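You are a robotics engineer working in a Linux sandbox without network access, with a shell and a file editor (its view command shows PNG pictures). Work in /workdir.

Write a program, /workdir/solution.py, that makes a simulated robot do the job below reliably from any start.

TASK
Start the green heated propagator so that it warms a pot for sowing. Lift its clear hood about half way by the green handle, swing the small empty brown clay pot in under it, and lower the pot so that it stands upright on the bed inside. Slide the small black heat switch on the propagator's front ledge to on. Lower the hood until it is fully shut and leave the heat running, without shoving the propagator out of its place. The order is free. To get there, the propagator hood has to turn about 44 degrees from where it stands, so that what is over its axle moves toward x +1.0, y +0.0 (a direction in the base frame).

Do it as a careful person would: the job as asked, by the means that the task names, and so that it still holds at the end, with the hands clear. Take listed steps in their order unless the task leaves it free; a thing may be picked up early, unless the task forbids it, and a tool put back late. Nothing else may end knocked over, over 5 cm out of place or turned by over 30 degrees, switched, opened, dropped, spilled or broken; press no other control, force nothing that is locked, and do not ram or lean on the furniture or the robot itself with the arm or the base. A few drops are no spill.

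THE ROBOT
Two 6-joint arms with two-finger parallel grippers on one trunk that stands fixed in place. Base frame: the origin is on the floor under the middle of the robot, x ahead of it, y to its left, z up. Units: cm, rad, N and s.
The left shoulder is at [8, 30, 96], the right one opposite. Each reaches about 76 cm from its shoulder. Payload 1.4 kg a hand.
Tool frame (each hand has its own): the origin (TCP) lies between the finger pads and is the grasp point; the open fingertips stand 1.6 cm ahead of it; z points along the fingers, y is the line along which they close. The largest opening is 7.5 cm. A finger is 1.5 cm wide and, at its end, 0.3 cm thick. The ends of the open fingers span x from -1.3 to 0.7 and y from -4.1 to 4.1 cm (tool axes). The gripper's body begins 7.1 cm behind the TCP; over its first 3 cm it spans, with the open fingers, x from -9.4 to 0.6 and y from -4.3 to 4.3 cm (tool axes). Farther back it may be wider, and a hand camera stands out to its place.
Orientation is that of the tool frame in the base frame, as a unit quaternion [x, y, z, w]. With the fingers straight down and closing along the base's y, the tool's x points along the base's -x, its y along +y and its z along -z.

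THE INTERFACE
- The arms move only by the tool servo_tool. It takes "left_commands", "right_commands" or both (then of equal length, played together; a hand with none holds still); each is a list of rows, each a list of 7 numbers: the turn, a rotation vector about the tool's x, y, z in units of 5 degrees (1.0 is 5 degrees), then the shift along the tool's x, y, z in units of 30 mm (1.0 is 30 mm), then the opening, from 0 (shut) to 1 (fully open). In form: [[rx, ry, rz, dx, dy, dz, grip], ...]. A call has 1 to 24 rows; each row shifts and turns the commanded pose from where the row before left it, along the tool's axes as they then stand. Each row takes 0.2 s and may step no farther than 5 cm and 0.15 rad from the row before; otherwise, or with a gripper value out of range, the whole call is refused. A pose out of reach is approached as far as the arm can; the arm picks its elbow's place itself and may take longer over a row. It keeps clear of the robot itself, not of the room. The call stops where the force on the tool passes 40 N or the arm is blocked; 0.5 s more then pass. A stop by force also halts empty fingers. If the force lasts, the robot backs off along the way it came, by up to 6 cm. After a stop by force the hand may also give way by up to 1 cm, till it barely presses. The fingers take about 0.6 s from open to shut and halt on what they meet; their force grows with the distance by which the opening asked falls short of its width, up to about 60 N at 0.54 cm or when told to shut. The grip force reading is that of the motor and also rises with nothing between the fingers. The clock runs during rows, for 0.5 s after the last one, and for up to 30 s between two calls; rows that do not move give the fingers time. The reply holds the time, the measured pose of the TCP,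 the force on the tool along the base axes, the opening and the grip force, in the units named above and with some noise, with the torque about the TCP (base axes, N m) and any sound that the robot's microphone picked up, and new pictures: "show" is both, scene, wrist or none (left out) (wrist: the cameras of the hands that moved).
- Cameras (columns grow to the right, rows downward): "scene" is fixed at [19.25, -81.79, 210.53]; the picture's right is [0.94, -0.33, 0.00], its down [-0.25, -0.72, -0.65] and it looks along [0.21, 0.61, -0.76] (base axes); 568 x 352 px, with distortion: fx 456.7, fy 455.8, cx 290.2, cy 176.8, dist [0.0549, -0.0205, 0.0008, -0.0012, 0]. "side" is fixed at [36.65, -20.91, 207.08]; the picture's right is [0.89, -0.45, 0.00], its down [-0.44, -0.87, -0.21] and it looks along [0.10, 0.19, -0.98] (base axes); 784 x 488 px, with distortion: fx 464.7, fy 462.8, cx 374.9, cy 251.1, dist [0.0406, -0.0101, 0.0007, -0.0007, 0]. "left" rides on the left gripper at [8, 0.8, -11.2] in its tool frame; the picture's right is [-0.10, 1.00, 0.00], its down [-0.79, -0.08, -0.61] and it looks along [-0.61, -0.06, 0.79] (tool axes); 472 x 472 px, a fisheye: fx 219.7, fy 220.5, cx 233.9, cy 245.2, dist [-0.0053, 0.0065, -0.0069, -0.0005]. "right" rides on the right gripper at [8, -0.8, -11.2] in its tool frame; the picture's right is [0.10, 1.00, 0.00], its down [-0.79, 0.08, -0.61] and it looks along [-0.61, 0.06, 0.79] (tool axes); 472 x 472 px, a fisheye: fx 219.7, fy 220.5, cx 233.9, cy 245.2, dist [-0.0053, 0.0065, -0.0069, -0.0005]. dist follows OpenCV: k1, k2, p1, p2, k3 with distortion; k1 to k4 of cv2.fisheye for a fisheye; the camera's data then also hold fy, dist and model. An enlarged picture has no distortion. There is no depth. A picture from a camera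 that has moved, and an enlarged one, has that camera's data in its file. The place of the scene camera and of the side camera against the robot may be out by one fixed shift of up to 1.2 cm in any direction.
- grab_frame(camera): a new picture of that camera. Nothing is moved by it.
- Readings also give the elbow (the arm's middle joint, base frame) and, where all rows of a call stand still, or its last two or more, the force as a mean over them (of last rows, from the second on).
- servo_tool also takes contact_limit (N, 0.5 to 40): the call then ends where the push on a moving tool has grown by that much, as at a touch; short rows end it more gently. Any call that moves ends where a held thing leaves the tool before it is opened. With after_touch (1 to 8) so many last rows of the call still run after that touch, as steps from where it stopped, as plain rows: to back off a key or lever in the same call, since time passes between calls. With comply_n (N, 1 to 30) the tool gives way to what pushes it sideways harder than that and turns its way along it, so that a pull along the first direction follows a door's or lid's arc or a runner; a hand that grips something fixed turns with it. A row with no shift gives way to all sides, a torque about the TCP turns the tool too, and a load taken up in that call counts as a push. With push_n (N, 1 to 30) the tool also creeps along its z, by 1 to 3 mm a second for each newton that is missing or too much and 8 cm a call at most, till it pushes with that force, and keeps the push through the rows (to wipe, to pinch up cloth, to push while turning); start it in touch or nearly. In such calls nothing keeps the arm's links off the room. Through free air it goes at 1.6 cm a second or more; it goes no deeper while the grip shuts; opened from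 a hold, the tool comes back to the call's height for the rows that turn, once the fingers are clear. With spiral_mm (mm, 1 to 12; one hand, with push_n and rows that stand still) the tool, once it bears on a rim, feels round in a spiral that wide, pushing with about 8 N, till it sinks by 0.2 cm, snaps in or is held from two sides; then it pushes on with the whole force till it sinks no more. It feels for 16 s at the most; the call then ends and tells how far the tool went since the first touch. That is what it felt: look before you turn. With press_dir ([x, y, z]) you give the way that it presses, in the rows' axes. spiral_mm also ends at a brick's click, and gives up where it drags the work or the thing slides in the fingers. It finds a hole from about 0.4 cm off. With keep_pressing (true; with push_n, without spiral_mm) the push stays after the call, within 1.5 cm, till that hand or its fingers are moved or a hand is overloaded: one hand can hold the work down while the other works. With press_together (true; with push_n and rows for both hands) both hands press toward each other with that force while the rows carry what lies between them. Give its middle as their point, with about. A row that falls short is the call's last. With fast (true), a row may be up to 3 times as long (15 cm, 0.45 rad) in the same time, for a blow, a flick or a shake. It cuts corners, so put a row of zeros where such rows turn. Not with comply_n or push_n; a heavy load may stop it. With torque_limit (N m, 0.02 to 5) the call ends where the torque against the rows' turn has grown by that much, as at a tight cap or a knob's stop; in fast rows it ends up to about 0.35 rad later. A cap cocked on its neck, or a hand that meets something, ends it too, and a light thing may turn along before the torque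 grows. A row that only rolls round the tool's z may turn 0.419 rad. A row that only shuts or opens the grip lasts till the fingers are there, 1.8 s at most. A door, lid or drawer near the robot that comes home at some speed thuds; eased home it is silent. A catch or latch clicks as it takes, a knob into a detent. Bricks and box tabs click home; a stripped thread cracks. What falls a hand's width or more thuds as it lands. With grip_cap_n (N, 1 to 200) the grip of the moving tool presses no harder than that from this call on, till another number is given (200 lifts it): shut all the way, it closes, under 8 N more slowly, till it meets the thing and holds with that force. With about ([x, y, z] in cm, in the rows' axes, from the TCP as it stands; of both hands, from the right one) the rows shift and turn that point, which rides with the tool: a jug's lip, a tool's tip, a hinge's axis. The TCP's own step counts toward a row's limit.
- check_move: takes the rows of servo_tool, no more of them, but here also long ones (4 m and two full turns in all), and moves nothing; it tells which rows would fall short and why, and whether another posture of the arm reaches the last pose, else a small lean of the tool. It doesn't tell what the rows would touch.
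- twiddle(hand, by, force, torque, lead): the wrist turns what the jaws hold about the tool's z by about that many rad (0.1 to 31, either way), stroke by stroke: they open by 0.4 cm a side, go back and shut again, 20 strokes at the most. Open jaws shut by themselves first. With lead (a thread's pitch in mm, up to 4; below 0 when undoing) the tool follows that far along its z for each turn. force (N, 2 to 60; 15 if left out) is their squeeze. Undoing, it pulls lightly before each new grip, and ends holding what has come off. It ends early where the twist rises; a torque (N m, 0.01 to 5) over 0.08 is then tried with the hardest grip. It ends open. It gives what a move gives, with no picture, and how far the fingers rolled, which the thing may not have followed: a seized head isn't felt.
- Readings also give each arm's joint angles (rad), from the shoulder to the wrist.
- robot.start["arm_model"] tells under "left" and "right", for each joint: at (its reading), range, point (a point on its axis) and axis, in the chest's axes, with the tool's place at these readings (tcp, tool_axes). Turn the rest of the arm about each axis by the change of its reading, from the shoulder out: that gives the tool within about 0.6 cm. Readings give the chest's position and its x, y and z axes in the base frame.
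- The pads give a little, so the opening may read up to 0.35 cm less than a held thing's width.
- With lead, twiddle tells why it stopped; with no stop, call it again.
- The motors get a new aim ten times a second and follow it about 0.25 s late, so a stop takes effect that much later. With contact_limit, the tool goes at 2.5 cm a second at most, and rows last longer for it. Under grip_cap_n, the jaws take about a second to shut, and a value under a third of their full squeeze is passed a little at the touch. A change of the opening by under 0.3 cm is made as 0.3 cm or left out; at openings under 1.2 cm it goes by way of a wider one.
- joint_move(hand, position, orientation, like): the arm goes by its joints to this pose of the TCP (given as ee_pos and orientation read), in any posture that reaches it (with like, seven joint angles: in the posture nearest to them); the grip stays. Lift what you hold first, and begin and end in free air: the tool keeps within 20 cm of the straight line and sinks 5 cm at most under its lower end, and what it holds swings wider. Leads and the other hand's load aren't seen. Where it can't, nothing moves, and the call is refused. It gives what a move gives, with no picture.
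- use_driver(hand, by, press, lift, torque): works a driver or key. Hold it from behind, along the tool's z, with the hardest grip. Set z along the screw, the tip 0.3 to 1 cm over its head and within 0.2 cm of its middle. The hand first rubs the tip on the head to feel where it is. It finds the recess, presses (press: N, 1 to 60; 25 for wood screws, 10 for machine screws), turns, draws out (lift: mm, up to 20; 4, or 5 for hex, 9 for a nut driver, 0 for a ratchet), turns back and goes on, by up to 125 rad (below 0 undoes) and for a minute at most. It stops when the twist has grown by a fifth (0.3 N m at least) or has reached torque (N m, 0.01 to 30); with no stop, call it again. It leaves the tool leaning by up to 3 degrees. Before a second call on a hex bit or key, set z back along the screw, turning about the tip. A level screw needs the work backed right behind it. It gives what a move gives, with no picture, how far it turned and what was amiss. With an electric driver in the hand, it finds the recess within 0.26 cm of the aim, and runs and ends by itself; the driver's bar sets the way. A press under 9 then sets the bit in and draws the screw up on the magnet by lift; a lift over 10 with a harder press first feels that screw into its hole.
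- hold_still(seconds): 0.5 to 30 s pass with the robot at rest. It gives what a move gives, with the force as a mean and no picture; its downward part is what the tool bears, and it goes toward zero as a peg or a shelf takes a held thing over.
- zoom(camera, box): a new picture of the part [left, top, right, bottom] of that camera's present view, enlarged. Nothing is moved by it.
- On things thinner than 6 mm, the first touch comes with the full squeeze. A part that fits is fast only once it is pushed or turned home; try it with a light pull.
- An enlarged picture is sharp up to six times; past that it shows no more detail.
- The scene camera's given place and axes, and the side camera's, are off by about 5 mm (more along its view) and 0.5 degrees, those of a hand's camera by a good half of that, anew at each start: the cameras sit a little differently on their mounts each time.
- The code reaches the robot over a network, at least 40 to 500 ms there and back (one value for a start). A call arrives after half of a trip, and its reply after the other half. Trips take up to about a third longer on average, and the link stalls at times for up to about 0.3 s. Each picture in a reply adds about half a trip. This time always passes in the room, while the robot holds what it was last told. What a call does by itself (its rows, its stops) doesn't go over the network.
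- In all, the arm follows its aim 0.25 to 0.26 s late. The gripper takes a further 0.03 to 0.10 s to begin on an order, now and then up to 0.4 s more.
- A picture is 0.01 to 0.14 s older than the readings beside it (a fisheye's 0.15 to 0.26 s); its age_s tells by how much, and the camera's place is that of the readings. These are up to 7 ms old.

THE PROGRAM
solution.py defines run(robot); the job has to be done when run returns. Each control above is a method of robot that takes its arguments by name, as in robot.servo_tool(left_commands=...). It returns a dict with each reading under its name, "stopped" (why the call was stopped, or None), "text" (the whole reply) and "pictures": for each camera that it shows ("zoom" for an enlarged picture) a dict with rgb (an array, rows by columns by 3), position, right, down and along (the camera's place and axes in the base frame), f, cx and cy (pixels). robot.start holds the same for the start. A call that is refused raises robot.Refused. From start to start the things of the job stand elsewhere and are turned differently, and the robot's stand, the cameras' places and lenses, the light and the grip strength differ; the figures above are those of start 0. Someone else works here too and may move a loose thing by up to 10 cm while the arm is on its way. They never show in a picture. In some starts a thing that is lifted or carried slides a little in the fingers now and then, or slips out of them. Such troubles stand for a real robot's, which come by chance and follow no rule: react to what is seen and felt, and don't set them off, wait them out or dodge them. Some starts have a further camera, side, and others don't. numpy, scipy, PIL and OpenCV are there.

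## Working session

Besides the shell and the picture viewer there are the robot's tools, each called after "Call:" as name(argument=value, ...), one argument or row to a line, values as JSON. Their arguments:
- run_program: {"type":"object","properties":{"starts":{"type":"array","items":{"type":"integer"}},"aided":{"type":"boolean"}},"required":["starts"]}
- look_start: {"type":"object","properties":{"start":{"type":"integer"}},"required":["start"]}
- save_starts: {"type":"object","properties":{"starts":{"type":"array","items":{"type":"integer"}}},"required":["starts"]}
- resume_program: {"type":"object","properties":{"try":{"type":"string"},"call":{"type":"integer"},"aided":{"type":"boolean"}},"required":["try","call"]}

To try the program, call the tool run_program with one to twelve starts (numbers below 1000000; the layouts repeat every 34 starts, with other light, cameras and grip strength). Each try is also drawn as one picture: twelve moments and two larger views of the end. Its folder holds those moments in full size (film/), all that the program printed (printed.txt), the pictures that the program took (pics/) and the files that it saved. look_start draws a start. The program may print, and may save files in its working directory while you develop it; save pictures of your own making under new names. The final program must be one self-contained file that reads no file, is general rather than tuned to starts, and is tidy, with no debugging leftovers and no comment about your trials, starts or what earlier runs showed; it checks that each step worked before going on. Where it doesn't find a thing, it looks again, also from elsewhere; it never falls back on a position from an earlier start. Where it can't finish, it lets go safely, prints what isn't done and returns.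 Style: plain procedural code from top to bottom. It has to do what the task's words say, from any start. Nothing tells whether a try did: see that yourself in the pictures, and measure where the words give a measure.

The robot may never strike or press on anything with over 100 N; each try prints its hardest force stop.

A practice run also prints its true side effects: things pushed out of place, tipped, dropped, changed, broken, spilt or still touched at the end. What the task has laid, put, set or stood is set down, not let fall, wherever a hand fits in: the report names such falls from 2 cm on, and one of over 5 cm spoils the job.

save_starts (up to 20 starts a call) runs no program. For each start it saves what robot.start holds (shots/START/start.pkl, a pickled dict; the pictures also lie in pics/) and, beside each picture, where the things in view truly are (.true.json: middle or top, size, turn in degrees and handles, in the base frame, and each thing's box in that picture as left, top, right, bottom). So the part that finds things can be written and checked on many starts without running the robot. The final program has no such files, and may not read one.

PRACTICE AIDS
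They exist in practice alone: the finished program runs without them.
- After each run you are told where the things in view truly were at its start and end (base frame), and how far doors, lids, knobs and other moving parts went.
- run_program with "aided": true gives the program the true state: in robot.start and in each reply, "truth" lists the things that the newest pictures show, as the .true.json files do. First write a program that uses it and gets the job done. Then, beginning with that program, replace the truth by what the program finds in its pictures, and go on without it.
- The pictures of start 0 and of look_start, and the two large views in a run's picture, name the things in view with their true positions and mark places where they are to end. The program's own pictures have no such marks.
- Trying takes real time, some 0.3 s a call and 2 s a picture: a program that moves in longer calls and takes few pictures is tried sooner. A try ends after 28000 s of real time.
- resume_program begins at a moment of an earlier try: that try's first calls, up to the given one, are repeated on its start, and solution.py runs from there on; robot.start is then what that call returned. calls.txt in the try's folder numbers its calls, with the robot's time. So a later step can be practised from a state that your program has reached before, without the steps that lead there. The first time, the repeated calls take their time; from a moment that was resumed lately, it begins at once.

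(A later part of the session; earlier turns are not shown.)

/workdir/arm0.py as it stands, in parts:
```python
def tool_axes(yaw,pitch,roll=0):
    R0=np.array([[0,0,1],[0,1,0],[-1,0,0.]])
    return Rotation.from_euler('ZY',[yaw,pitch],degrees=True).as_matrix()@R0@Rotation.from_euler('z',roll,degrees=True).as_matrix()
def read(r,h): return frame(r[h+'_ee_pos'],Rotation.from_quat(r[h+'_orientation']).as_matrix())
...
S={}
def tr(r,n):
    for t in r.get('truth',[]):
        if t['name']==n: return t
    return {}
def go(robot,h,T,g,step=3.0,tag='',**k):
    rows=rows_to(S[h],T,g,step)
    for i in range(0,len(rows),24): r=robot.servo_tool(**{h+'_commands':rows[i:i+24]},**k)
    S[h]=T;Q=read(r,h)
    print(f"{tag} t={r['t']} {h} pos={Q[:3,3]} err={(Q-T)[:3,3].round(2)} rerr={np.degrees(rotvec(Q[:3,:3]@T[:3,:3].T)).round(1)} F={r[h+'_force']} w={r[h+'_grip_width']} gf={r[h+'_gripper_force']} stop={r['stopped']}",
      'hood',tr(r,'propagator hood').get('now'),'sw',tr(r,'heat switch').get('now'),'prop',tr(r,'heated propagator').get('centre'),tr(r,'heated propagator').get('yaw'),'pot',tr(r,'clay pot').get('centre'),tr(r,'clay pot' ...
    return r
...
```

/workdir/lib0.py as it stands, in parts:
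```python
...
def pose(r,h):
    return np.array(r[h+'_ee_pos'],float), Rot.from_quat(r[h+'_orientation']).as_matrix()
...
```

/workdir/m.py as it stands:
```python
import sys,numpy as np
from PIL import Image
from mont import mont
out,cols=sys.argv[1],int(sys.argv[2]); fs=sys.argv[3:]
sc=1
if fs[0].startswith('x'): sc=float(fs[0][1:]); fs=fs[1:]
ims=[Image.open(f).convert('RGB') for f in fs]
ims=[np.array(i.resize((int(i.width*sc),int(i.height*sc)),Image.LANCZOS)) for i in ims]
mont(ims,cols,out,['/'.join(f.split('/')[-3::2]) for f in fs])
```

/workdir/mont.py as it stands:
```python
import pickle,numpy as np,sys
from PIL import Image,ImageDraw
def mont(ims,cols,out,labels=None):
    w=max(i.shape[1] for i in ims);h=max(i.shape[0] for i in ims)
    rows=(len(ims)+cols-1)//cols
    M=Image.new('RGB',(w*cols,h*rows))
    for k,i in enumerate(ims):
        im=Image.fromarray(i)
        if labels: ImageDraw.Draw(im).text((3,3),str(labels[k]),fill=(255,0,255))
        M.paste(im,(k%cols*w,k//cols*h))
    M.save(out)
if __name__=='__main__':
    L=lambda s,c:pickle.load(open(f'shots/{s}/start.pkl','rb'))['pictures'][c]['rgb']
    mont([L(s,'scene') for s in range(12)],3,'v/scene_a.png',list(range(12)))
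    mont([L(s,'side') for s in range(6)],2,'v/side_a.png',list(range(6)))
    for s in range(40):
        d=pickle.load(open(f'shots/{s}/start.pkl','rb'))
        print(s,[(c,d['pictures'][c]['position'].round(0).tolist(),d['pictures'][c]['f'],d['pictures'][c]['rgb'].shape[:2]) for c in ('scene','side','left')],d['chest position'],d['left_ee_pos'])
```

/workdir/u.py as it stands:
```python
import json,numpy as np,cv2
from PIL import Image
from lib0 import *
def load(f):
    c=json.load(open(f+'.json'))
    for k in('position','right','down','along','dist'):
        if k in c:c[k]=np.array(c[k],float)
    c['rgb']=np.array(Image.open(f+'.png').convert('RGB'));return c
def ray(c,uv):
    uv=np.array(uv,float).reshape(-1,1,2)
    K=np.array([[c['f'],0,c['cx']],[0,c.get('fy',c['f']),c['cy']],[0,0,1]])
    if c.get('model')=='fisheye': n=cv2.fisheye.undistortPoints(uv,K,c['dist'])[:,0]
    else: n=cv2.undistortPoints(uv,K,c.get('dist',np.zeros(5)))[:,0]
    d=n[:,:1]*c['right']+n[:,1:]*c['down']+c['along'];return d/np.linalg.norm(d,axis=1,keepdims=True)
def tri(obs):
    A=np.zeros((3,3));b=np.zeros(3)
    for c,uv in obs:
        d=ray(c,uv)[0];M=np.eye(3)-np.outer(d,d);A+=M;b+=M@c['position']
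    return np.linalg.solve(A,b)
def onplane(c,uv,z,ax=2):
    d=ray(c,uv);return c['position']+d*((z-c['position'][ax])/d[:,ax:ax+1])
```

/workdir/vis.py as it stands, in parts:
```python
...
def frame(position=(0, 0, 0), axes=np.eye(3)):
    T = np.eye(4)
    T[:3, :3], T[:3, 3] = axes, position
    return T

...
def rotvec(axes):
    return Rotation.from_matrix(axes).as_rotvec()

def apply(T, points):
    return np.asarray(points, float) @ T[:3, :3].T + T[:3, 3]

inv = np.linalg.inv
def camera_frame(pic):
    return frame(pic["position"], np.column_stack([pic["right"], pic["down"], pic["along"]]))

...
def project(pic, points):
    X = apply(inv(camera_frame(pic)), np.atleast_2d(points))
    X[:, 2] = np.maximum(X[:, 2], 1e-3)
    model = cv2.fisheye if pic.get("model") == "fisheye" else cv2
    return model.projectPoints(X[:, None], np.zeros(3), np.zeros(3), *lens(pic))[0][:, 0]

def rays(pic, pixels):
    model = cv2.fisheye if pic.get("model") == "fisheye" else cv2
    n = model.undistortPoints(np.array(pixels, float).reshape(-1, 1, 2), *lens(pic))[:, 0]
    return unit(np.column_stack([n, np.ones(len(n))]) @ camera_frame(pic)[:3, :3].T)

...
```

View /workdir/v/a.png

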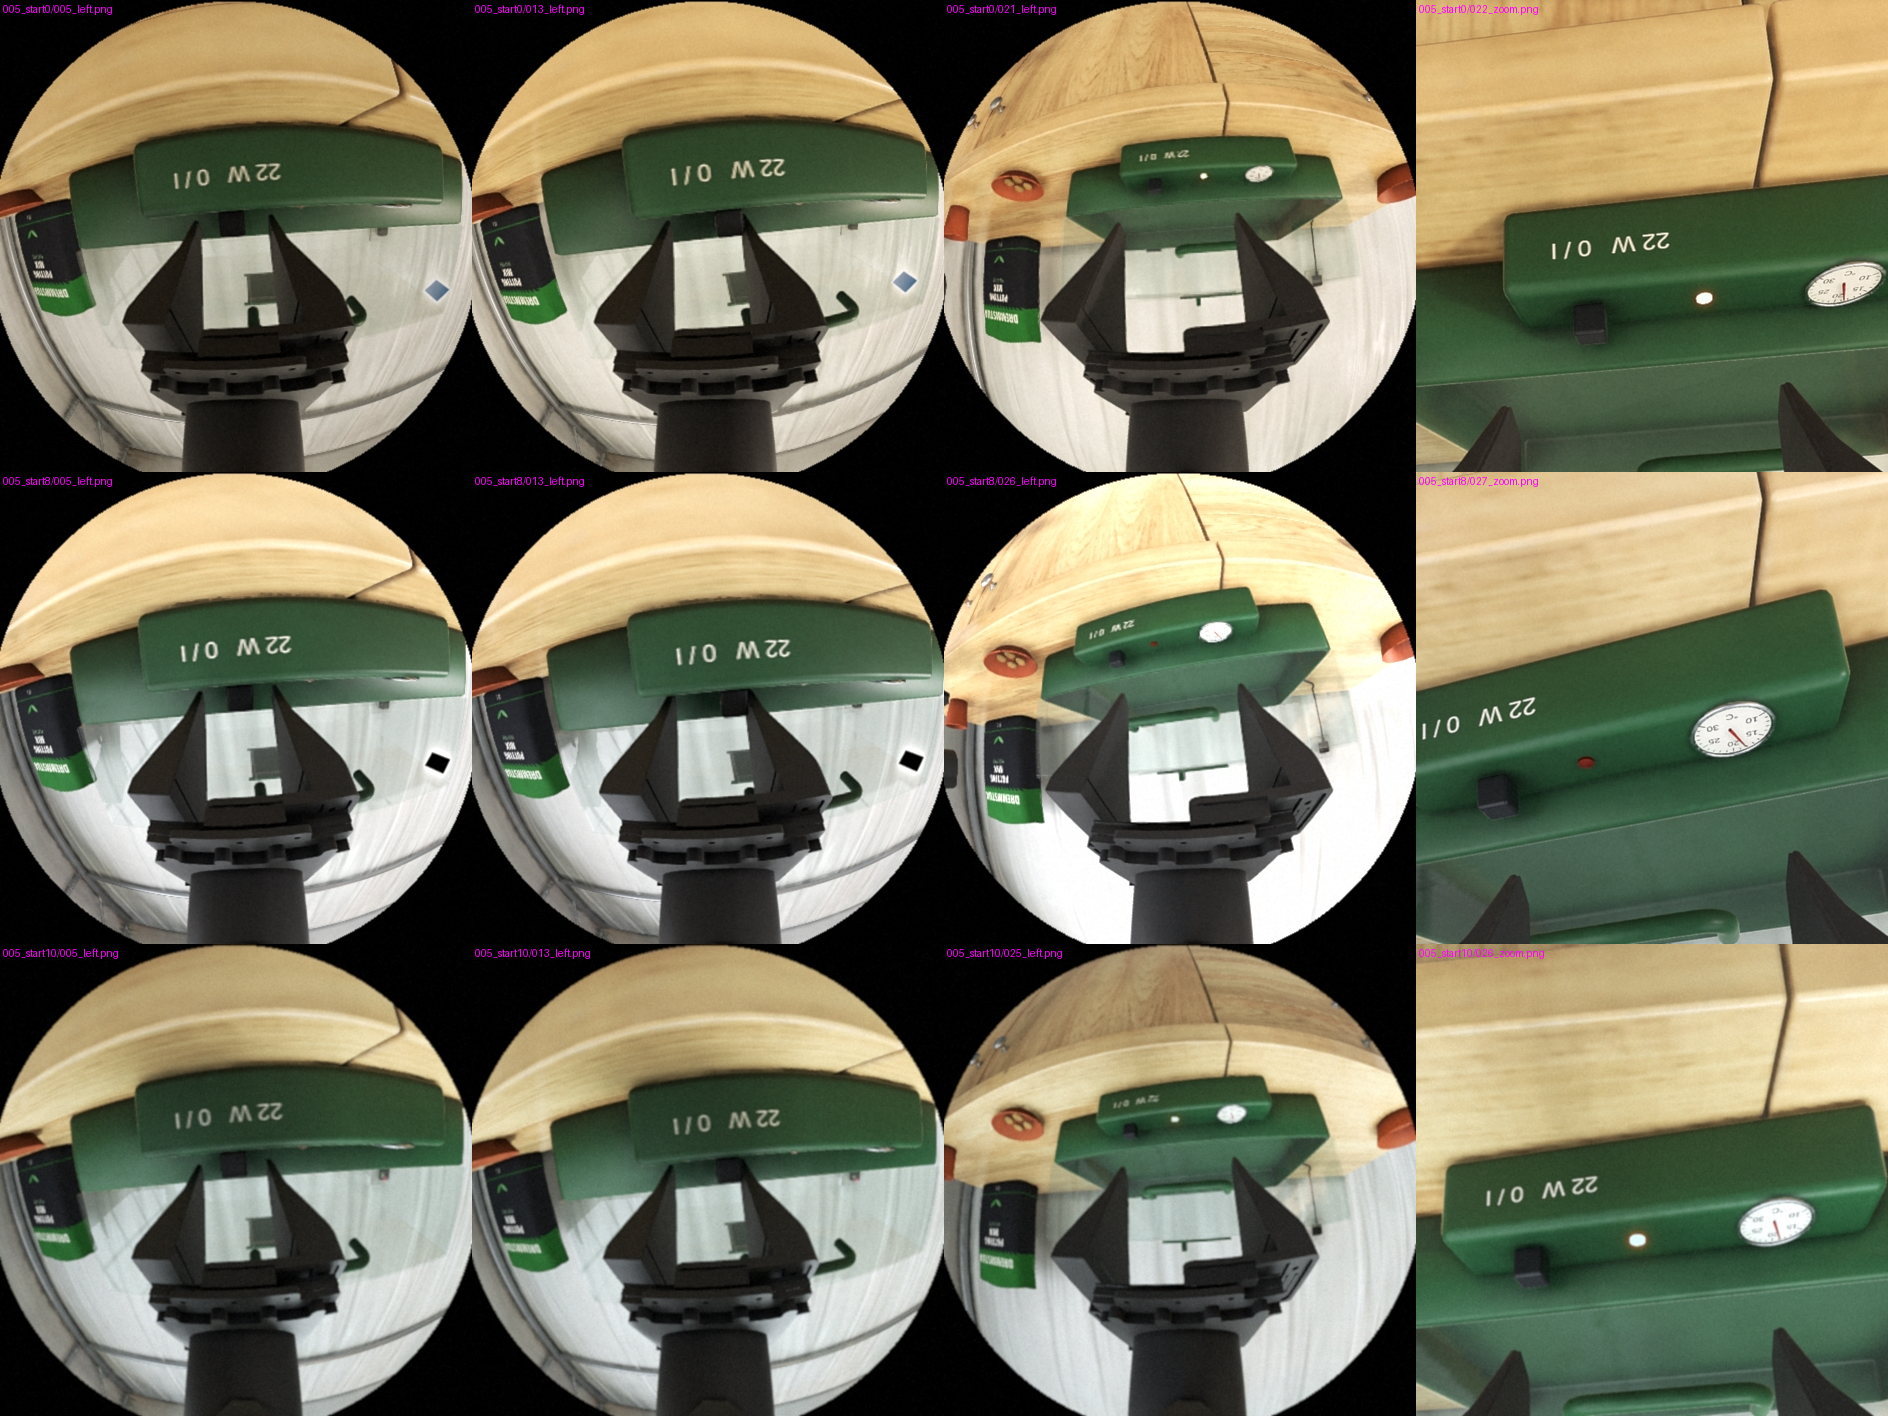

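```bash
cd /workdir && cat vis.py arm0.py > solution.py; cat >> solution.py <<'E'
import builtins,json
def run(robot):
    global print
    log=open('log.txt','w')
    print=lambda *a: builtins.print(*a,file=log,flush=True)
    r=robot.start
    for h in('left','right'): S[h]=read(r,h)
    yc=tr(r,'heated propagator')['centre'][1]
    pot=np.array(tr(r,'clay pot')['centre'])
    json.dump(r['truth'],open('truth.json','w'))
    P0=frame([56,yc,87])
    for h in('left','right'): go(robot,h,frame([-5,0,1])@S[h],1)
    go(robot,'left',frame([36,25,111],tool_axes(0,60)),1,show='wrist')
    go(robot,'right',frame([36,-33,109],tool_axes(0,60)),1,show='both')
    robot.grab_frame(camera='side')
    go(robot,'left',P0@frame([-11,-3,15],tool_axes(0,45)),1,show='wrist')
    go(robot,'left',P0@frame([-9,-7,8.5],tool_axes(0,22)),1,show='wrist')
    robot.zoom(camera='left',box=[160,150,310,300])
    go(robot,'left',P0@frame([-12,0,15],tool_axes(0,5,90)),1)
    go(robot,'left',P0@frame([-7,0,14.5],tool_axes(0,5,90)),.6,show='wrist')
    yaw=np.degrees(np.arctan2(pot[1]+30,pot[0]-6))
    A=tool_axes(yaw,38)
    go(robot,'right',frame(pot+[0,0,5]-A[:,1]*3.4-A[:,2]*8,A),.6,show='wrist')
    go(robot,'right',frame(pot+[0,0,7.5]-A[:,1]*3.4,A),.4,show='wrist')
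    if abs(pot[0]-55.7)<.05:
      for pitch in(40,35,30,25,20):
        for yaw in(30,38):
            B=frame([66,17,96],tool_axes(yaw,pitch));D=inv(S['right'])@B
            c=robot.check_move(right_commands=[[*map(float,rotvec(D[:3,:3])/np.radians(5)),*map(float,D[:3,3]/3),.4]])
            builtins.print(pitch,yaw,{k:v for k,v in c.items() if k not in('truth','pictures')})
E
```

```text
(no output)
```

Call:
run_program(
  starts=[10,8,5,15,23,28],
  aided=true,
)

```text
start 10: the program ran to its end; ended at 18 s after 22 calls; force stops 0; side effects: none; picture: runs/006_start10/film.png
truly, at the start (base frame, cm): propagator hood middle [70.7, 33.0, 102.8], turned to -0.0 degrees (shut 0.0, open 100.0); clay pot middle [55.7, -27.8, 90.5], turned -99.0 degrees; propagator bed top [71.0, 33.0, 89.8], turned 0.0 degrees; heat switch middle [54.0, 27.5, 92.9], slid to 0.0 (shut 0.0, open 1.4); heated propagator middle [69.0, 33.0, 90.7], turned 0.0 degrees; broad bean seed middle [53.6, 3.1, 87.7], turned 3.0 degrees; broad bean seed middle [56.4, 3.1, 87.7], turned -12.0 degrees; bean saucer middle [55.0, 2.0, 88.0], turned 0.0 degrees; broad bean seed middle [53.6, 0.9, 87.7], turned -13.0 degrees; broad bean seed middle [56.4, 0.9, 87.7], turned 2.0 degrees; vent slider middle [71.0, 30.5, 106.7], slid to 0.0 (shut 0.0, open 4.8); right store cupboard door middle [50.7, -32.7, 49.0], turned to 0.0 degrees (shut 0.0, open 108.0); left store cupboard door middle [50.7, 12.3, 49.0], turned to 0.0 degrees (shut 0.0, open 108.0)
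truly, at the end (base frame, cm): propagator hood middle [70.7, 33.0, 102.8], turned to -0.0 degrees (shut 0.0, open 100.0); clay pot middle [55.7, -27.8, 90.5], turned -99.0 degrees; propagator bed top [71.0, 33.0, 89.8], turned 0.0 degrees; heat switch middle [54.0, 27.5, 92.9], slid to 0.0 (shut 0.0, open 1.4); vent slider middle [71.0, 30.5, 106.7], slid to 0.0 (shut 0.0, open 4.8); heated propagator middle [69.0, 33.0, 90.7], turned 0.0 degrees; broad bean seed middle [53.6, 3.1, 87.7], turned 3.0 degrees; broad bean seed middle [56.4, 0.9, 87.7], turned 2.0 degrees; broad bean seed middle [53.6, 0.9, 87.7], turned -13.0 degrees; broad bean seed middle [56.4, 3.1, 87.7], turned -12.0 degrees; bag of potting mix middle [89.0, -35.0, 104.4], turned -90.0 degrees; bean saucer middle [55.0, 2.0, 88.0], turned 0.0 degrees
truly, parts that move: propagator hood turns from 0 (shut) to 100 (open) degrees: -0 at the start, -0 to -0 on the way, -0 at the end; heat switch slides from 0 (shut) to 14 (open) mm: 0 at the start, 0 to 0 on the way, 0 at the end; vent slider slides from 0 (shut) to 48 (open) mm: 0 at the start, 0 to 0 on the way, 0 at the end; right store cupboard door turns from 0 (shut) to 108 (open) degrees: 0 at the start, 0 to 0 on the way, 0 at the end; left store cupboard door turns from 0 (shut) to 108 (open) degrees: 0 at the start, 0 to 0 on the way, 0 at the end
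he last pose from here)', 'right hand would fall short': 'row 1 (row 1: the arm is stretched; short by 12.4 cm and 0.122 rad; no clear posture reaches the last pose from here)'}
35 38 {'stopped': None, 'text': 'right hand would fall short: row 1 (row 1: the arm is stretched; short by 12.2 cm and 0.157 rad; no clear posture reaches the last pose from here)', 'right hand would fall short': 'row 1 (row 1: the arm is stretched; short by 12.2 cm and 0.157 rad; no clear posture reaches the last pose from here)'}
30 30 {'stopped': None, 'text': 'right hand would fall short: row 1 (row 1: the arm is stretched; short by 10.0 cm and 0.105 rad; no clear posture reaches the last pose from here)', 'right hand would fall short': 'row 1 (row 1: the arm is stretched; short by 10.0 cm and 0.105 rad; no clear posture reaches the last pose from here)'}
30 38 {'stopped': None, 'text': 'right hand would fall short: row 1 (row 1: the arm is stretched; short by 9.8 cm and 0.14 rad; no clear posture reaches the last pose from here)', 'right hand would fall short': 'row 1 (row 1: the arm is stretched; short by 9.8 cm and 0.14 rad; no clear posture reaches the last pose from here)'}
25 30 {'stopped': None, 'text': 'right hand would fall short: row 1 (row 1: the arm is stretched; short by 7.5 cm and 0.07 rad; no clear posture reaches the last pose from here)', 'right hand would fall short': 'row 1 (row 1: the arm is stretched; short by 7.5 cm and 0.07 rad; no clear posture reaches the last pose from here)'}
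25 38 {'stopped': None, 'text': 'right hand would fall short: row 1 (row 1: the arm is stretched; short by 7.3 cm and 0.105 rad; no clear posture reaches the last pose from here)', 'right hand would fall short': 'row 1 (row 1: the arm is stretched; short by 7.3 cm and 0.105 rad; no clear posture reaches the last pose from here)'}
20 30 {'stopped': None, 'text': 'right hand would fall short: row 1 (row 1: the arm is stretched; short by 5.0 cm and 0.052 rad; no clear posture reaches the last pose from here)', 'right hand would fall short': 'row 1 (row 1: the arm is stretched; short by 5.0 cm and 0.052 rad; no clear posture reaches the last pose from here)'}
20 38 {'stopped': None, 'text': 'right hand would fall short: row 1 (row 1: the arm is stretched; short by 4.8 cm and 0.07 rad; no clear posture reaches the last pose from here)', 'right hand would fall short': 'row 1 (row 1: the arm is stretched; short by 4.8 cm and 0.07 rad; no clear posture reaches the last pose from here)'}

start 8: the program ran to its end; ended at 19 s after 12 calls; force stops 0; side effects: none; picture: runs/006_start8/film.png
truly, at the start (base frame, cm): propagator hood middle [70.7, 18.0, 102.8], turned to -0.0 degrees (shut 0.0, open 100.0); clay pot middle [63.3, -47.3, 90.5], turned 147.0 degrees; propagator bed top [71.0, 18.0, 89.8], turned 0.0 degrees; heat switch middle [54.0, 12.5, 92.9], slid to 0.0 (shut 0.0, open 1.4); broad bean seed middle [53.6, -14.1, 87.7], turned -13.0 degrees; broad bean seed middle [53.6, -11.9, 87.7], turned 3.0 degrees; bean saucer middle [55.0, -13.0, 88.0], turned 0.0 degrees; broad bean seed middle [56.4, -14.1, 87.7], turned 2.0 degrees; broad bean seed middle [56.4, -11.9, 87.7], turned -12.0 degrees; heated propagator middle [69.0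, 18.0, 90.7], turned 0.0 degrees; soaking saucer middle [59.0, 63.0, 89.0], turned 0.0 degrees; top chest drawer middle [69.3, 50.0, 74.4], slid to 0.0 (shut 0.0, open 44.5); vent slider middle [71.0, 15.5, 106.7], slid to 0.0 (shut 0.0, open 4.8); right store cupboard door middle [50.7, -47.7, 49.0], turned to 0.0 degrees (shut 0.0, open 108.0)
truly, at the end (base frame, cm): propagator hood middle [70.7, 18.0, 102.8], turned to -0.0 degrees (shut 0.0, open 100.0); clay pot middle [63.3, -47.3, 90.5], turned 147.0 degrees; propagator bed top [71.0, 18.0, 89.8], turned 0.0 degrees; heat switch middle [54.0, 12.5, 92.9], slid to 0.0 (shut 0.0, open 1.4); vent slider middle [71.0, 15.5, 106.7], slid to 0.0 (shut 0.0, open 4.8); heated propagator middle [69.0, 18.0, 90.7], turned 0.0 degrees; bag of potting mix middle [89.0, -50.0, 104.4], turned -90.0 degrees; broad bean seed middle [53.6, -11.9, 87.7], turned 3.0 degrees; broad bean seed middle [56.4, -11.9, 87.7], turned -12.0 degrees; bean saucer middle [55.0, -13.0, 88.0], turned 0.0 degrees; broad bean seed middle [53.6, -14.1, 87.7], turned -13.0 degrees; broad bean seed middle [56.4, -14.1, 87.7], turned 2.0 degrees
truly, parts that move: propagator hood turns from 0 (shut) to 100 (open) degrees: -0 at the start, -0 to -0 on the way, -0 at the end; heat switch slides from 0 (shut) to 14 (open) mm: 0 at the start, 0 to 0 on the way, 0 at the end; top chest drawer slides from 0 (shut) to 445 (open) mm: 0 at the start, 0 to 0 on the way, 0 at the end; vent slider slides from 0 (shut) to 48 (open) mm: 0 at the start, 0 to 0 on the way, 0 at the end; right store cupboard door turns from 0 (shut) to 108 (open) degrees: 0 at the start, 0 to 0 on the way, 0 at the end

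start 5: the program ran to its end; ended at 20 s after 12 calls; force stops 0; side effects: none; picture: runs/006_start5/film.png
truly, at the start (base frame, cm): propagator hood middle [70.7, 23.0, 102.8], turned to -0.0 degrees (shut 0.0, open 100.0); clay pot middle [50.8, -33.7, 90.5], turned -152.0 degrees; propagator bed top [71.0, 23.0, 89.8], turned 0.0 degrees; heat switch middle [54.0, 17.5, 92.9], slid to 0.0 (shut 0.0, open 1.4); heated propagator middle [69.0, 23.0, 90.7], turned 0.0 degrees; broad bean seed middle [53.6, -9.1, 87.7], turned -13.0 degrees; broad bean seed middle [53.6, -6.9, 87.7], turned 3.0 degrees; bean saucer middle [55.0, -8.0, 88.0], turned 0.0 degrees; broad bean seed middle [56.4, -9.1, 87.7], turned 2.0 degrees; broad bean seed middle [56.4, -6.9, 87.7], turned -12.0 degrees; vent slider middle [71.0, 20.5, 106.7], slid to 0.0 (shut 0.0, open 4.8); top chest drawer middle [69.3, 55.0, 74.4], slid to 0.0 (shut 0.0, open 44.5); soaking saucer middle [59.0, 68.0, 89.0], turned 0.0 degrees
truly, at the end (base frame, cm): propagator hood middle [70.7, 23.0, 102.8], turned to -0.0 degrees (shut 0.0, open 100.0); clay pot middle [50.8, -33.7, 90.5], turned -152.0 degrees; propagator bed top [71.0, 23.0, 89.8], turned 0.0 degrees; heat switch middle [54.0, 17.5, 92.9], slid to 0.0 (shut 0.0, open 1.4); vent slider middle [71.0, 20.5, 106.7], slid to 0.0 (shut 0.0, open 4.8); heated propagator middle [69.0, 23.0, 90.7], turned 0.0 degrees; broad bean seed middle [53.6, -9.1, 87.7], turned -13.0 degrees; broad bean seed middle [56.4, -9.1, 87.7], turned 2.0 degrees; bean saucer middle [55.0, -8.0, 88.0], turned 0.0 degrees; broad bean seed middle [53.6, -6.9, 87.7], turned 3.0 degrees; broad bean seed middle [56.4, -6.9, 87.7],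 turned -12.0 degrees; bag of potting mix middle [89.0, -45.0, 104.4], turned -90.0 degrees
truly, parts that move: propagator hood turns from 0 (shut) to 100 (open) degrees: -0 at the start, -0 to -0 on the way, -0 at the end; heat switch slides from 0 (shut) to 14 (open) mm: 0 at the start, 0 to 0 on the way, 0 at the end; vent slider slides from 0 (shut) to 48 (open) mm: 0 at the start, 0 to 0 on the way, 0 at the end; top chest drawer slides from 0 (shut) to 445 (open) mm: 0 at the start, 0 to 0 on the way, 0 at the end

start 15: the program ran to its end; ended at 18 s after 12 calls; force stops 0; side effects: none; picture: runs/006_start15/film.png
truly, at the start (base frame, cm): propagator hood middle [70.7, 28.0, 102.8], turned to -0.0 degrees (shut 0.0, open 100.0); clay pot middle [65.3, -33.0, 90.5], turned -144.0 degrees; propagator bed top [71.0, 28.0, 89.8], turned 0.0 degrees; heat switch middle [54.0, 22.5, 92.9], slid to 0.0 (shut 0.0, open 1.4); broad bean seed middle [53.6, -4.1, 87.7], turned -13.0 degrees; broad bean seed middle [56.4, -4.1, 87.7], turned 2.0 degrees; bean saucer middle [55.0, -3.0, 88.0], turned 0.0 degrees; broad bean seed middle [53.6, -1.9, 87.7], turned 3.0 degrees; broad bean seed middle [56.4, -1.9, 87.7], turned -12.0 degrees; heated propagator middle [69.0, 28.0, 90.7], turned 0.0 degrees; right store cupboard door middle [50.7, -37.7, 49.0], turned to 0.0 degrees (shut 0.0, open 108.0); vent slider middle [71.0, 25.5, 106.7], slid to 0.0 (shut 0.0, open 4.8)
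truly, at the end (base frame, cm): propagator hood middle [70.7, 28.0, 102.8], turned to -0.0 degrees (shut 0.0, open 100.0); clay pot middle [65.3, -33.0, 90.5], turned -144.0 degrees; propagator bed top [71.0, 28.0, 89.8], turned 0.0 degrees; heat switch middle [54.0, 22.5, 92.9], slid to 0.0 (shut 0.0, open 1.4); vent slider middle [71.0, 25.5, 106.7], slid to 0.0 (shut 0.0, open 4.8); heated propagator middle [69.0, 28.0, 90.7], turned 0.0 degrees; bag of potting mix middle [89.0, -40.0, 104.4], turned -90.0 degrees; broad bean seed middle [53.6, -1.9, 87.7], turned 3.0 degrees; broad bean seed middle [56.4, -1.9, 87.7], turned -12.0 degrees; bean saucer middle [55.0, -3.0, 88.0], turned 0.0 degrees; broad bean seed middle [53.6, -4.1, 87.7], turned -13.0 degrees; broad bean seed middle [56.4, -4.1, 87.7], turned 2.0 degrees
truly, parts that move: propagator hood turns from 0 (shut) to 100 (open) degrees: -0 at the start, -0 to -0 on the way, -0 at the end; heat switch slides from 0 (shut) to 14 (open) mm: 0 at the start, 0 to 0 on the way, 0 at the end; right store cupboard door turns from 0 (shut) to 108 (open) degrees: 0 at the start, 0 to 0 on the way, 0 at the end; vent slider slides from 0 (shut) to 48 (open) mm: 0 at the start, 0 to 0 on the way, 0 at the end

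start 23: the program ran to its end; ended at 17 s after 12 calls; force stops 0; side effects: none; picture: runs/006_start23/film.png
truly, at the start (base frame, cm): propagator hood middle [70.7, 28.0, 102.8], turned to -0.0 degrees (shut 0.0, open 100.0); clay pot middle [57.4, -20.0, 90.5], turned 59.0 degrees; propagator bed top [71.0, 28.0, 89.8], turned 0.0 degrees; heat switch middle [54.0, 22.5, 92.9], slid to 0.0 (shut 0.0, open 1.4); broad bean seed middle [53.6, -4.1, 87.7], turned -13.0 degrees; heated propagator middle [69.0, 28.0, 90.7], turned 0.0 degrees; broad bean seed middle [56.4, -4.1, 87.7], turned 2.0 degrees; bean saucer middle [55.0, -3.0, 88.0], turned 0.0 degrees; broad bean seed middle [53.6, -1.9, 87.7], turned 3.0 degrees; broad bean seed middle [56.4, -1.9, 87.7], turned -12.0 degrees; vent slider middle [71.0, 25.5, 106.7], slid to 0.0 (shut 0.0, open 4.8); right store cupboard door middle [50.7, -37.7, 49.0], turned to 0.0 degrees (shut 0.0, open 108.0); top chest drawer middle [69.3, 60.0, 74.4], slid to 0.0 (shut 0.0, open 44.5)
truly, at the end (base frame, cm): propagator hood middle [70.7, 28.0, 102.8], turned to -0.0 degrees (shut 0.0, open 100.0); clay pot middle [57.4, -20.0, 90.5], turned 59.0 degrees; propagator bed top [71.0, 28.0, 89.8], turned 0.0 degrees; heat switch middle [54.0, 22.5, 92.9], slid to 0.0 (shut 0.0, open 1.4); broad bean seed middle [56.4, -4.1, 87.7], turned 2.0 degrees; broad bean seed middle [53.6, -4.1, 87.7], turned -13.0 degrees; bean saucer middle [55.0, -3.0, 88.0], turned 0.0 degrees; broad bean seed middle [56.4, -1.9, 87.7], turned -12.0 degrees; vent slider middle [71.0, 25.5, 106.7], slid to 0.0 (shut 0.0, open 4.8); broad bean seed middle [53.6, -1.9, 87.7], turned 3.0 degrees; heated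 propagator middle [69.0, 28.0, 90.7], turned 0.0 degrees; bag of potting mix middle [89.0, -40.0, 104.4], turned -90.0 degrees
truly, parts that move: propagator hood turns from 0 (shut) to 100 (open) degrees: -0 at the start, -0 to -0 on the way, -0 at the end; heat switch slides from 0 (shut) to 14 (open) mm: 0 at the start, 0 to 0 on the way, 0 at the end; vent slider slides from 0 (shut) to 48 (open) mm: 0 at the start, 0 to 0 on the way, 0 at the end; right store cupboard door turns from 0 (shut) to 108 (open) degrees: 0 at the start, 0 to 0 on the way, 0 at the end; top chest drawer slides from 0 (shut) to 445 (open) mm: 0 at the start, 0 to 0 on the way, 0 at the end

start 28: the program ran to its end; ended at 22 s after 12 calls; force stops 0; side effects: none; picture: runs/006_start28/film.png
truly, at the start (base frame, cm): propagator hood middle [70.7, 23.0, 102.8], turned to -0.0 degrees (shut 0.0, open 100.0); clay pot middle [68.9, -36.3, 90.5], turned 25.0 degrees; propagator bed top [71.0, 23.0, 89.8], turned 0.0 degrees; heat switch middle [54.0, 17.5, 92.9], slid to 0.0 (shut 0.0, open 1.4); broad bean seed middle [53.6, -9.1, 87.7], turned -13.0 degrees; broad bean seed middle [56.4, -9.1, 87.7], turned 2.0 degrees; bean saucer middle [55.0, -8.0, 88.0], turned 0.0 degrees; broad bean seed middle [53.6, -6.9, 87.7], turned 3.0 degrees; broad bean seed middle [56.4, -6.9, 87.7], turned -12.0 degrees; heated propagator middle [69.0, 23.0, 90.7], turned 0.0 degrees; vent slider middle [71.0, 20.5, 106.7], slid to 0.0 (shut 0.0, open 4.8); top chest drawer middle [69.3, 55.0, 74.4], slid to 0.0 (shut 0.0, open 44.5); soaking saucer middle [59.0, 68.0, 89.0], turned 0.0 degrees; right store cupboard door middle [50.7, -42.7, 49.0], turned to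 0.0 degrees (shut 0.0, open 108.0)
truly, at the end (base frame, cm): propagator hood middle [70.7, 23.0, 102.8], turned to -0.0 degrees (shut 0.0, open 100.0); clay pot middle [68.9, -36.3, 90.5], turned 25.0 degrees; propagator bed top [71.0, 23.0, 89.8], turned 0.0 degrees; heat switch middle [54.0, 17.5, 92.9], slid to 0.0 (shut 0.0, open 1.4); bag of potting mix middle [89.0, -45.0, 104.4], turned -90.0 degrees; vent slider middle [71.0, 20.5, 106.7], slid to 0.0 (shut 0.0, open 4.8); heated propagator middle [69.0, 23.0, 90.7], turned 0.0 degrees; broad bean seed middle [53.6, -6.9, 87.7], turned 3.0 degrees; broad bean seed middle [56.4, -6.9, 87.7], turned -12.0 degrees; broad bean seed middle [56.4, -9.1, 87.7], turned 2.0 degrees; bean saucer middle [55.0, -8.0, 88.0], turned 0.0 degrees; broad bean seed middle [53.6, -9.1, 87.7], turned -13.0 degrees
truly, parts that move: propagator hood turns from 0 (shut) to 100 (open) degrees: -0 at the start, -0 to -0 on the way, -0 at the end; heat switch slides from 0 (shut) to 14 (open) mm: 0 at the start, 0 to 0 on the way, 0 at the end; vent slider slides from 0 (shut) to 48 (open) mm: 0 at the start, 0 to 0 on the way, 0 at the end; top chest drawer slides from 0 (shut) to 445 (open) mm: 0 at the start, 0 to 0 on the way, 0 at the end; right store cupboard door turns from 0 (shut) to 108 (open) degrees: 0 at the start, 0 to 0 on the way, 0 at the end
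```

```bash
cd /workdir && ls runs/006_start10/pics | grep png | tr '\n' ' '; python3 m.py v/a.png 4 $(for s in 10 5; do ls runs/006_start$s/pics/*{left,zoom,right}.png | grep -v 000_; done)
```

```text
000_left.png 000_right.png 000_scene.png 000_side.png 003_left.png 004_right.png 004_scene.png 005_side.png 006_left.png 007_left.png 008_zoom.png 011_left.png 012_right.png 013_right.png 
```

View /workdir/v/a.png

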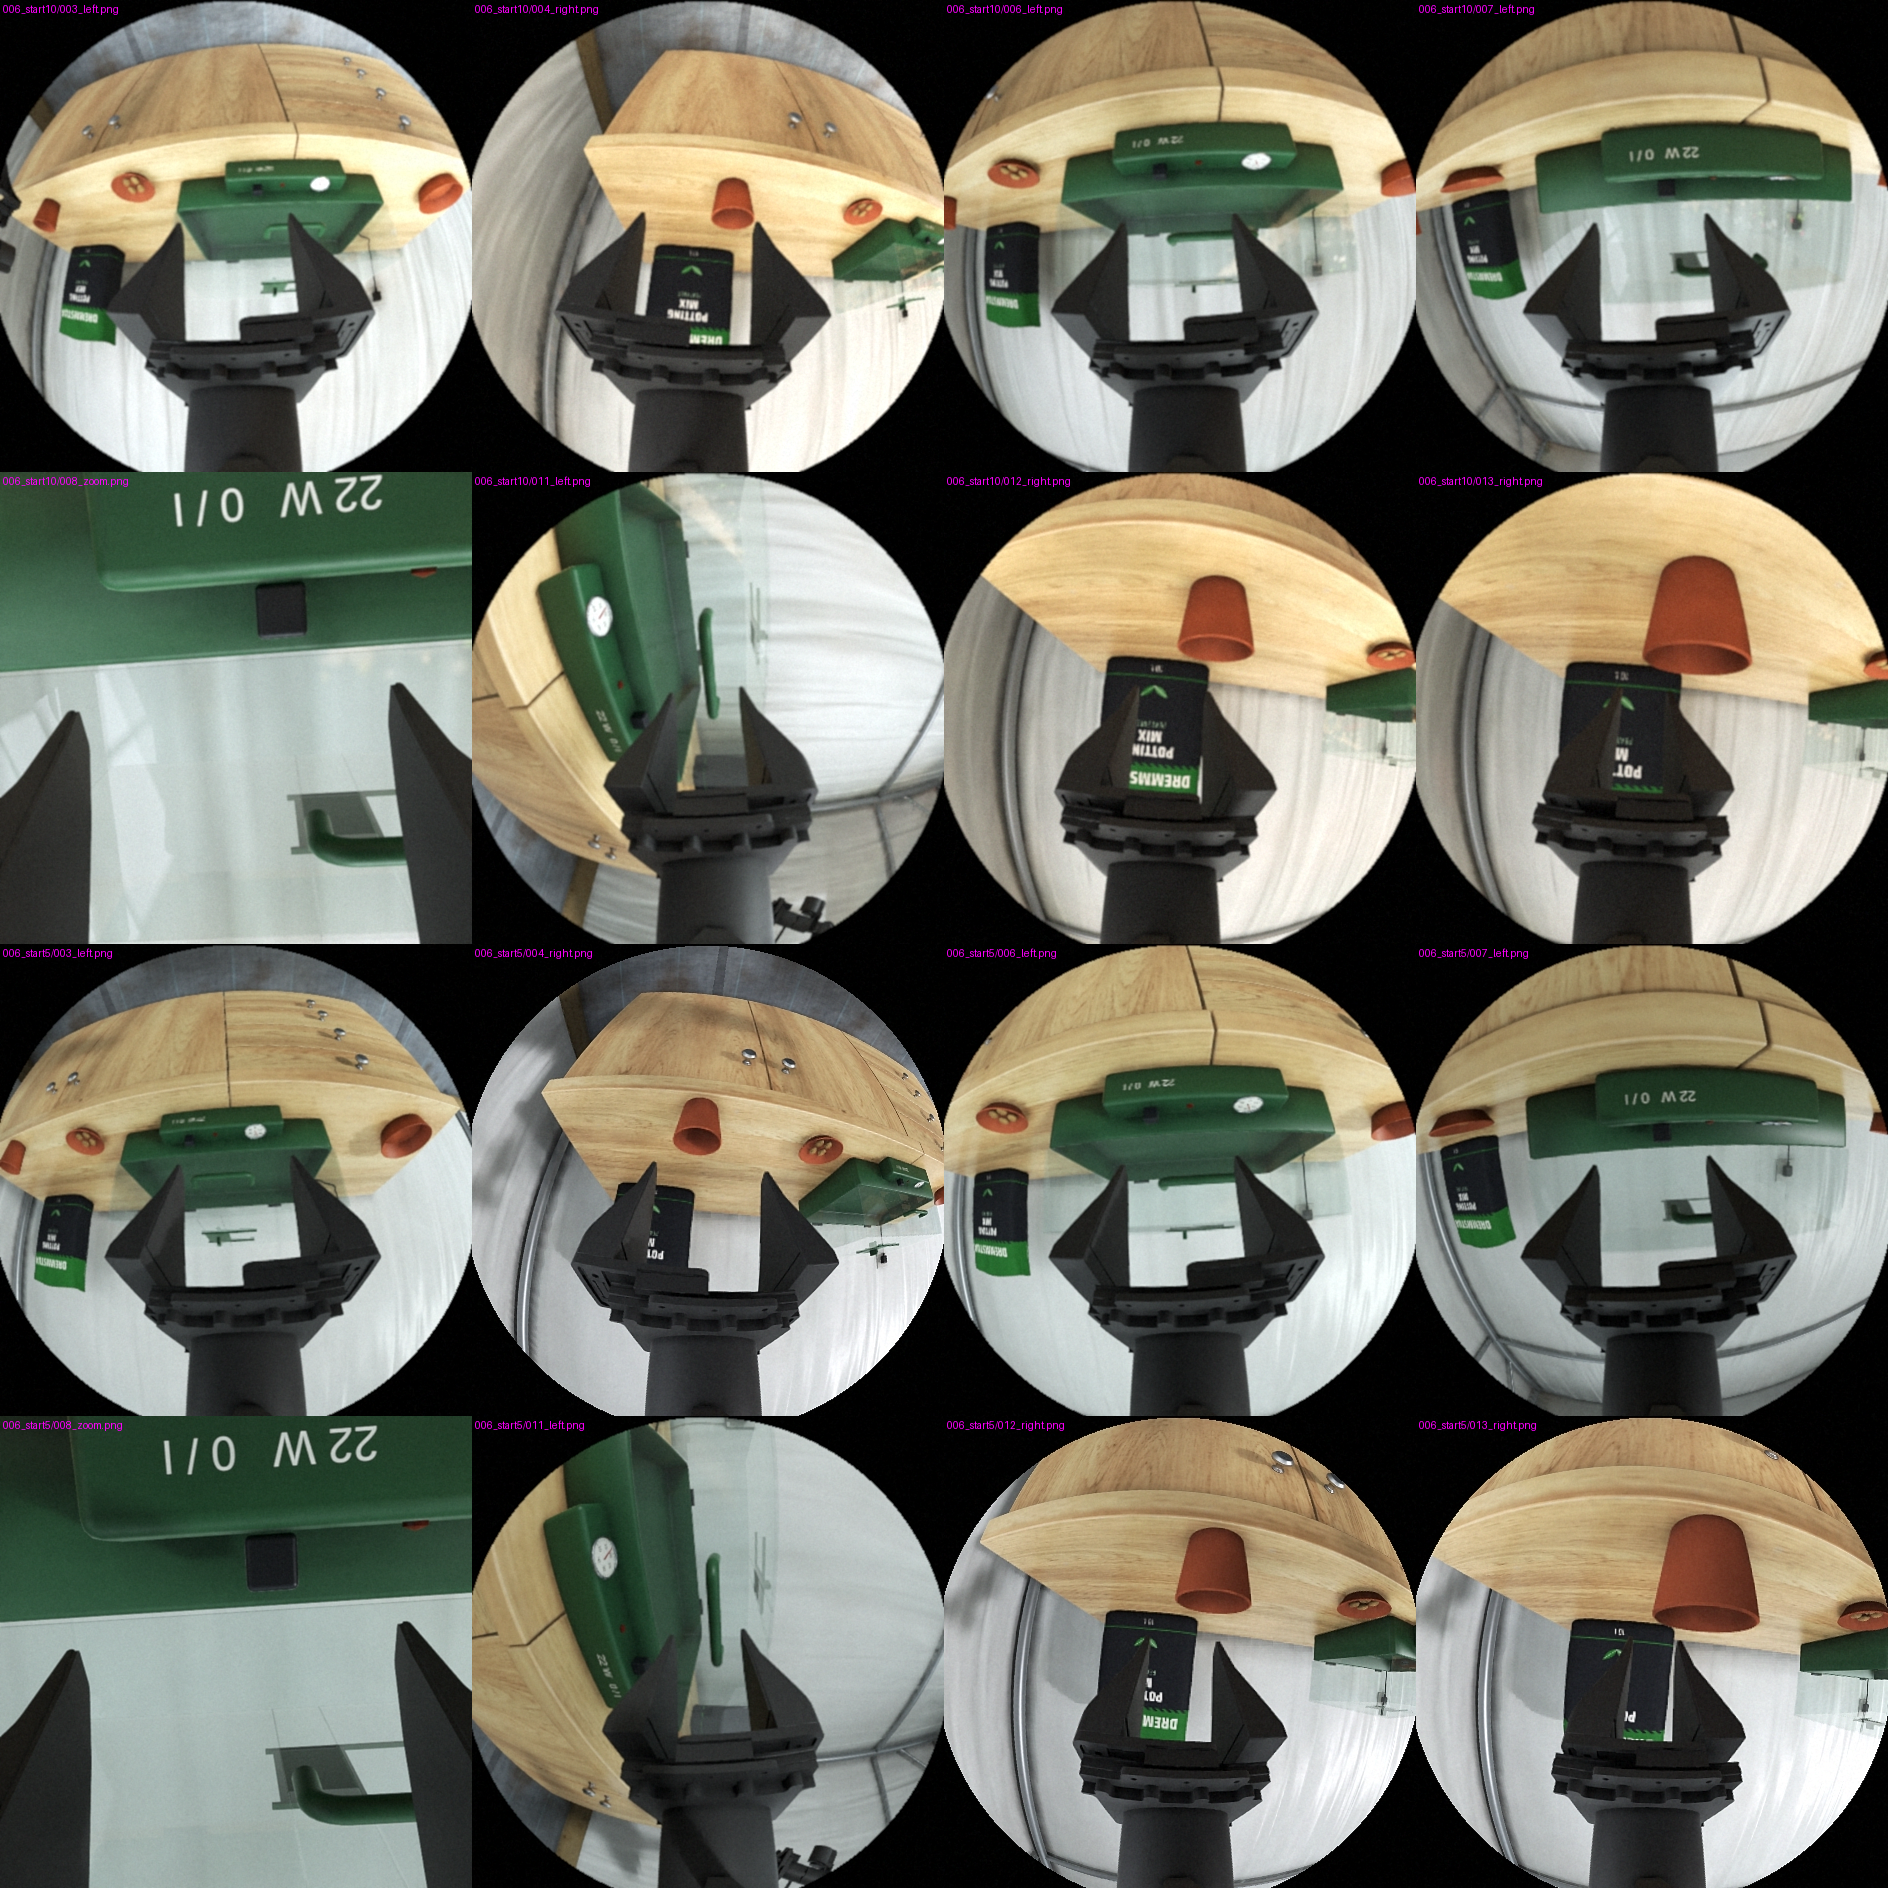

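```bash
cd /workdir && cat >> vis.py <<'E'

FINGER_END = np.array([[0.55, 3.75, 1.6], [0.55, 4.0, 1.6], [0.55, 4.65, -0.6], [-1.3, 3.75, 0.6], [-2.3, 3.75, -0.6]])

def find_fingertip(pic, tool, side):
    corners = project(pic, apply(tool, FINGER_END * [1, side, 1]))
    tip = corners[:2].mean(0)
    mag, half, reach = 4, 11, 16
    pattern = np.full((2 * half * mag + 1,) * 2, 255, np.uint8)
    centre = tip + [0, 5]
    cv2.fillConvexPoly(pattern, cv2.convexHull(np.int32(np.round((corners - centre + half) * mag))), 0)
    pattern = cv2.GaussianBlur(pattern, (0, 0), 0.8 * mag).astype(np.float32)
    grid = np.arange(-(half + reach) * mag, (half + reach) * mag + 1) / mag
    u, v = np.meshgrid(np.float32(grid + centre[0]), np.float32(grid + centre[1]))
    patch = cv2.remap(pic["rgb"].max(axis=2).astype(np.float32), u, v, cv2.INTER_LINEAR)
    _, score, _, at = cv2.minMaxLoc(cv2.matchTemplate(patch, pattern, cv2.TM_CCOEFF_NORMED))
    return tip + np.array(at) / mag - reach, score, pattern, patch

def mount_shift(pic, tool):
    A, b, sc = np.zeros((3, 3)), np.zeros(3), []
    for side in (-1, 1):
        pixel, score,_,_ = find_fingertip(pic, tool, side)
        d = rays(pic, pixel)[0]
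        across = np.eye(3) - np.outer(d, d)
        A += across
        b += across @ (apply(tool, FINGER_END[:2].mean(0) * [1, side, 1]) - pic["position"])
        sc.append(score)
    return np.linalg.solve(A, b) @ tool[:3, :3], min(sc)
E
cat > t5.py <<'E'
import pickle,glob
from vis import *
from u import load
from mont import mont
from lib0 import pose
NOM={}
ims=[]
for h in('left','right'):
  A=[];Cs=[]
  for s in range(40):
    d=pickle.load(open(f'shots/{s}/start.pkl','rb'));c=d['pictures'][h]
    T=frame(*pose(d,h));Cs.append(inv(T)@camera_frame(c))
    x,sc=mount_shift(c,T);A.append([*x,sc])
    if s<1:
      for side in(-1,1): ims+=[np.dstack([i]*3).astype(np.uint8) for i in find_fingertip(c,T,side)[2:]]
  A=np.array(A);NOM[h]=np.mean(Cs,0)
  print(h,np.sort(A[:,3]).round(2)[:8],np.median(A[:,3]));A=A[A[:,3]>.9];print(A.mean(0).round(2),A.std(0).round(2),abs(A).max(0).round(2))
  for s in(10,8,5):
    for f in sorted(glob.glob(f'runs/006_start{s}/pics/00*{h}.png')):
        c=load(f[:-4]);x,sc=mount_shift(c,camera_frame(c)@inv(NOM[h]));print(f[9:],x.round(2),round(sc,2))
pickle.dump(NOM,open('nom.pkl','wb'))
c=load('runs/006_start5/pics/007_left');x,_=mount_shift(c,camera_frame(c)@inv(NOM['left']))
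T=camera_frame(c)@inv(NOM['left']);c=load('runs/006_start5/pics/008_zoom');c['position']+=T[:3,:3]@x
im=cv2.resize(c['rgb'],None,fx=2,fy=2)
for side in(-1,1):
    for u,v in project(c,apply(T,FINGER_END*[1,side,1])):cv2.circle(im,(int(u*2+1),int(v*2+1)),2,(255,0,255),-1)
mont([im[380:700]]+[np.hstack([cv2.copyMakeBorder(i,0,217-i.shape[0],0,0,0) for i in ims[k:k+4]]) for k in (0,4)],1,'v/a.png')
E
python3 t5.py
```

```text
left [0.88 0.94 0.95 0.95 0.96 0.96 0.97 0.97] 0.9769821465015411
[ 0.08 -0.02  0.1   0.97] [0.28 0.18 0.3  0.01] [0.69 0.42 0.83 0.98]
start10/pics/000_left.png [ 0.31 -0.03 -0.19] 0.98
start10/pics/003_left.png [ 0.3  -0.02 -0.03] 0.84
start10/pics/006_left.png [ 0.28 -0.11 -0.55] 0.77
start10/pics/007_left.png [ 0.28 -0.04 -0.12] 0.98
start8/pics/000_left.png [-0.21 -0.27  0.47] 0.97
start8/pics/003_left.png [-0.15  0.2  -0.89] 0.57
start8/pics/006_left.png [-0.88 -0.23  0.5 ] 0.73
start8/pics/007_left.png [-0.23 -0.28  0.5 ] 0.98
start5/pics/000_left.png [ 0.02 -0.13  0.03] 0.98
start5/pics/003_left.png [-0.07 -0.13  0.17] 0.91
start5/pics/006_left.png [-0.11 -0.13  0.11] 0.85
start5/pics/007_left.png [ 0.02 -0.13  0.04] 0.98
right [0.7  0.78 0.83 0.83 0.84 0.85 0.86 0.86] 0.904510885477066
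[ 0.09 -0.02 -0.1   0.94] [0.16 0.25 0.24 0.02] [0.41 0.42 0.5  0.98]
start10/pics/000_right.png [-0.07  0.4   0.  ] 0.98
start10/pics/004_right.png [-0.05  0.39  0.08] 0.92
start8/pics/000_right.png [ 0.11 -0.16  0.14] 0.88
start8/pics/004_right.png [ 0.09 -0.16  0.12] 0.96
start5/pics/000_right.png [ 0.35 -0.36 -0.06] 0.95
start5/pics/004_right.png [ 0.36 -0.37 -0.09] 0.96
```

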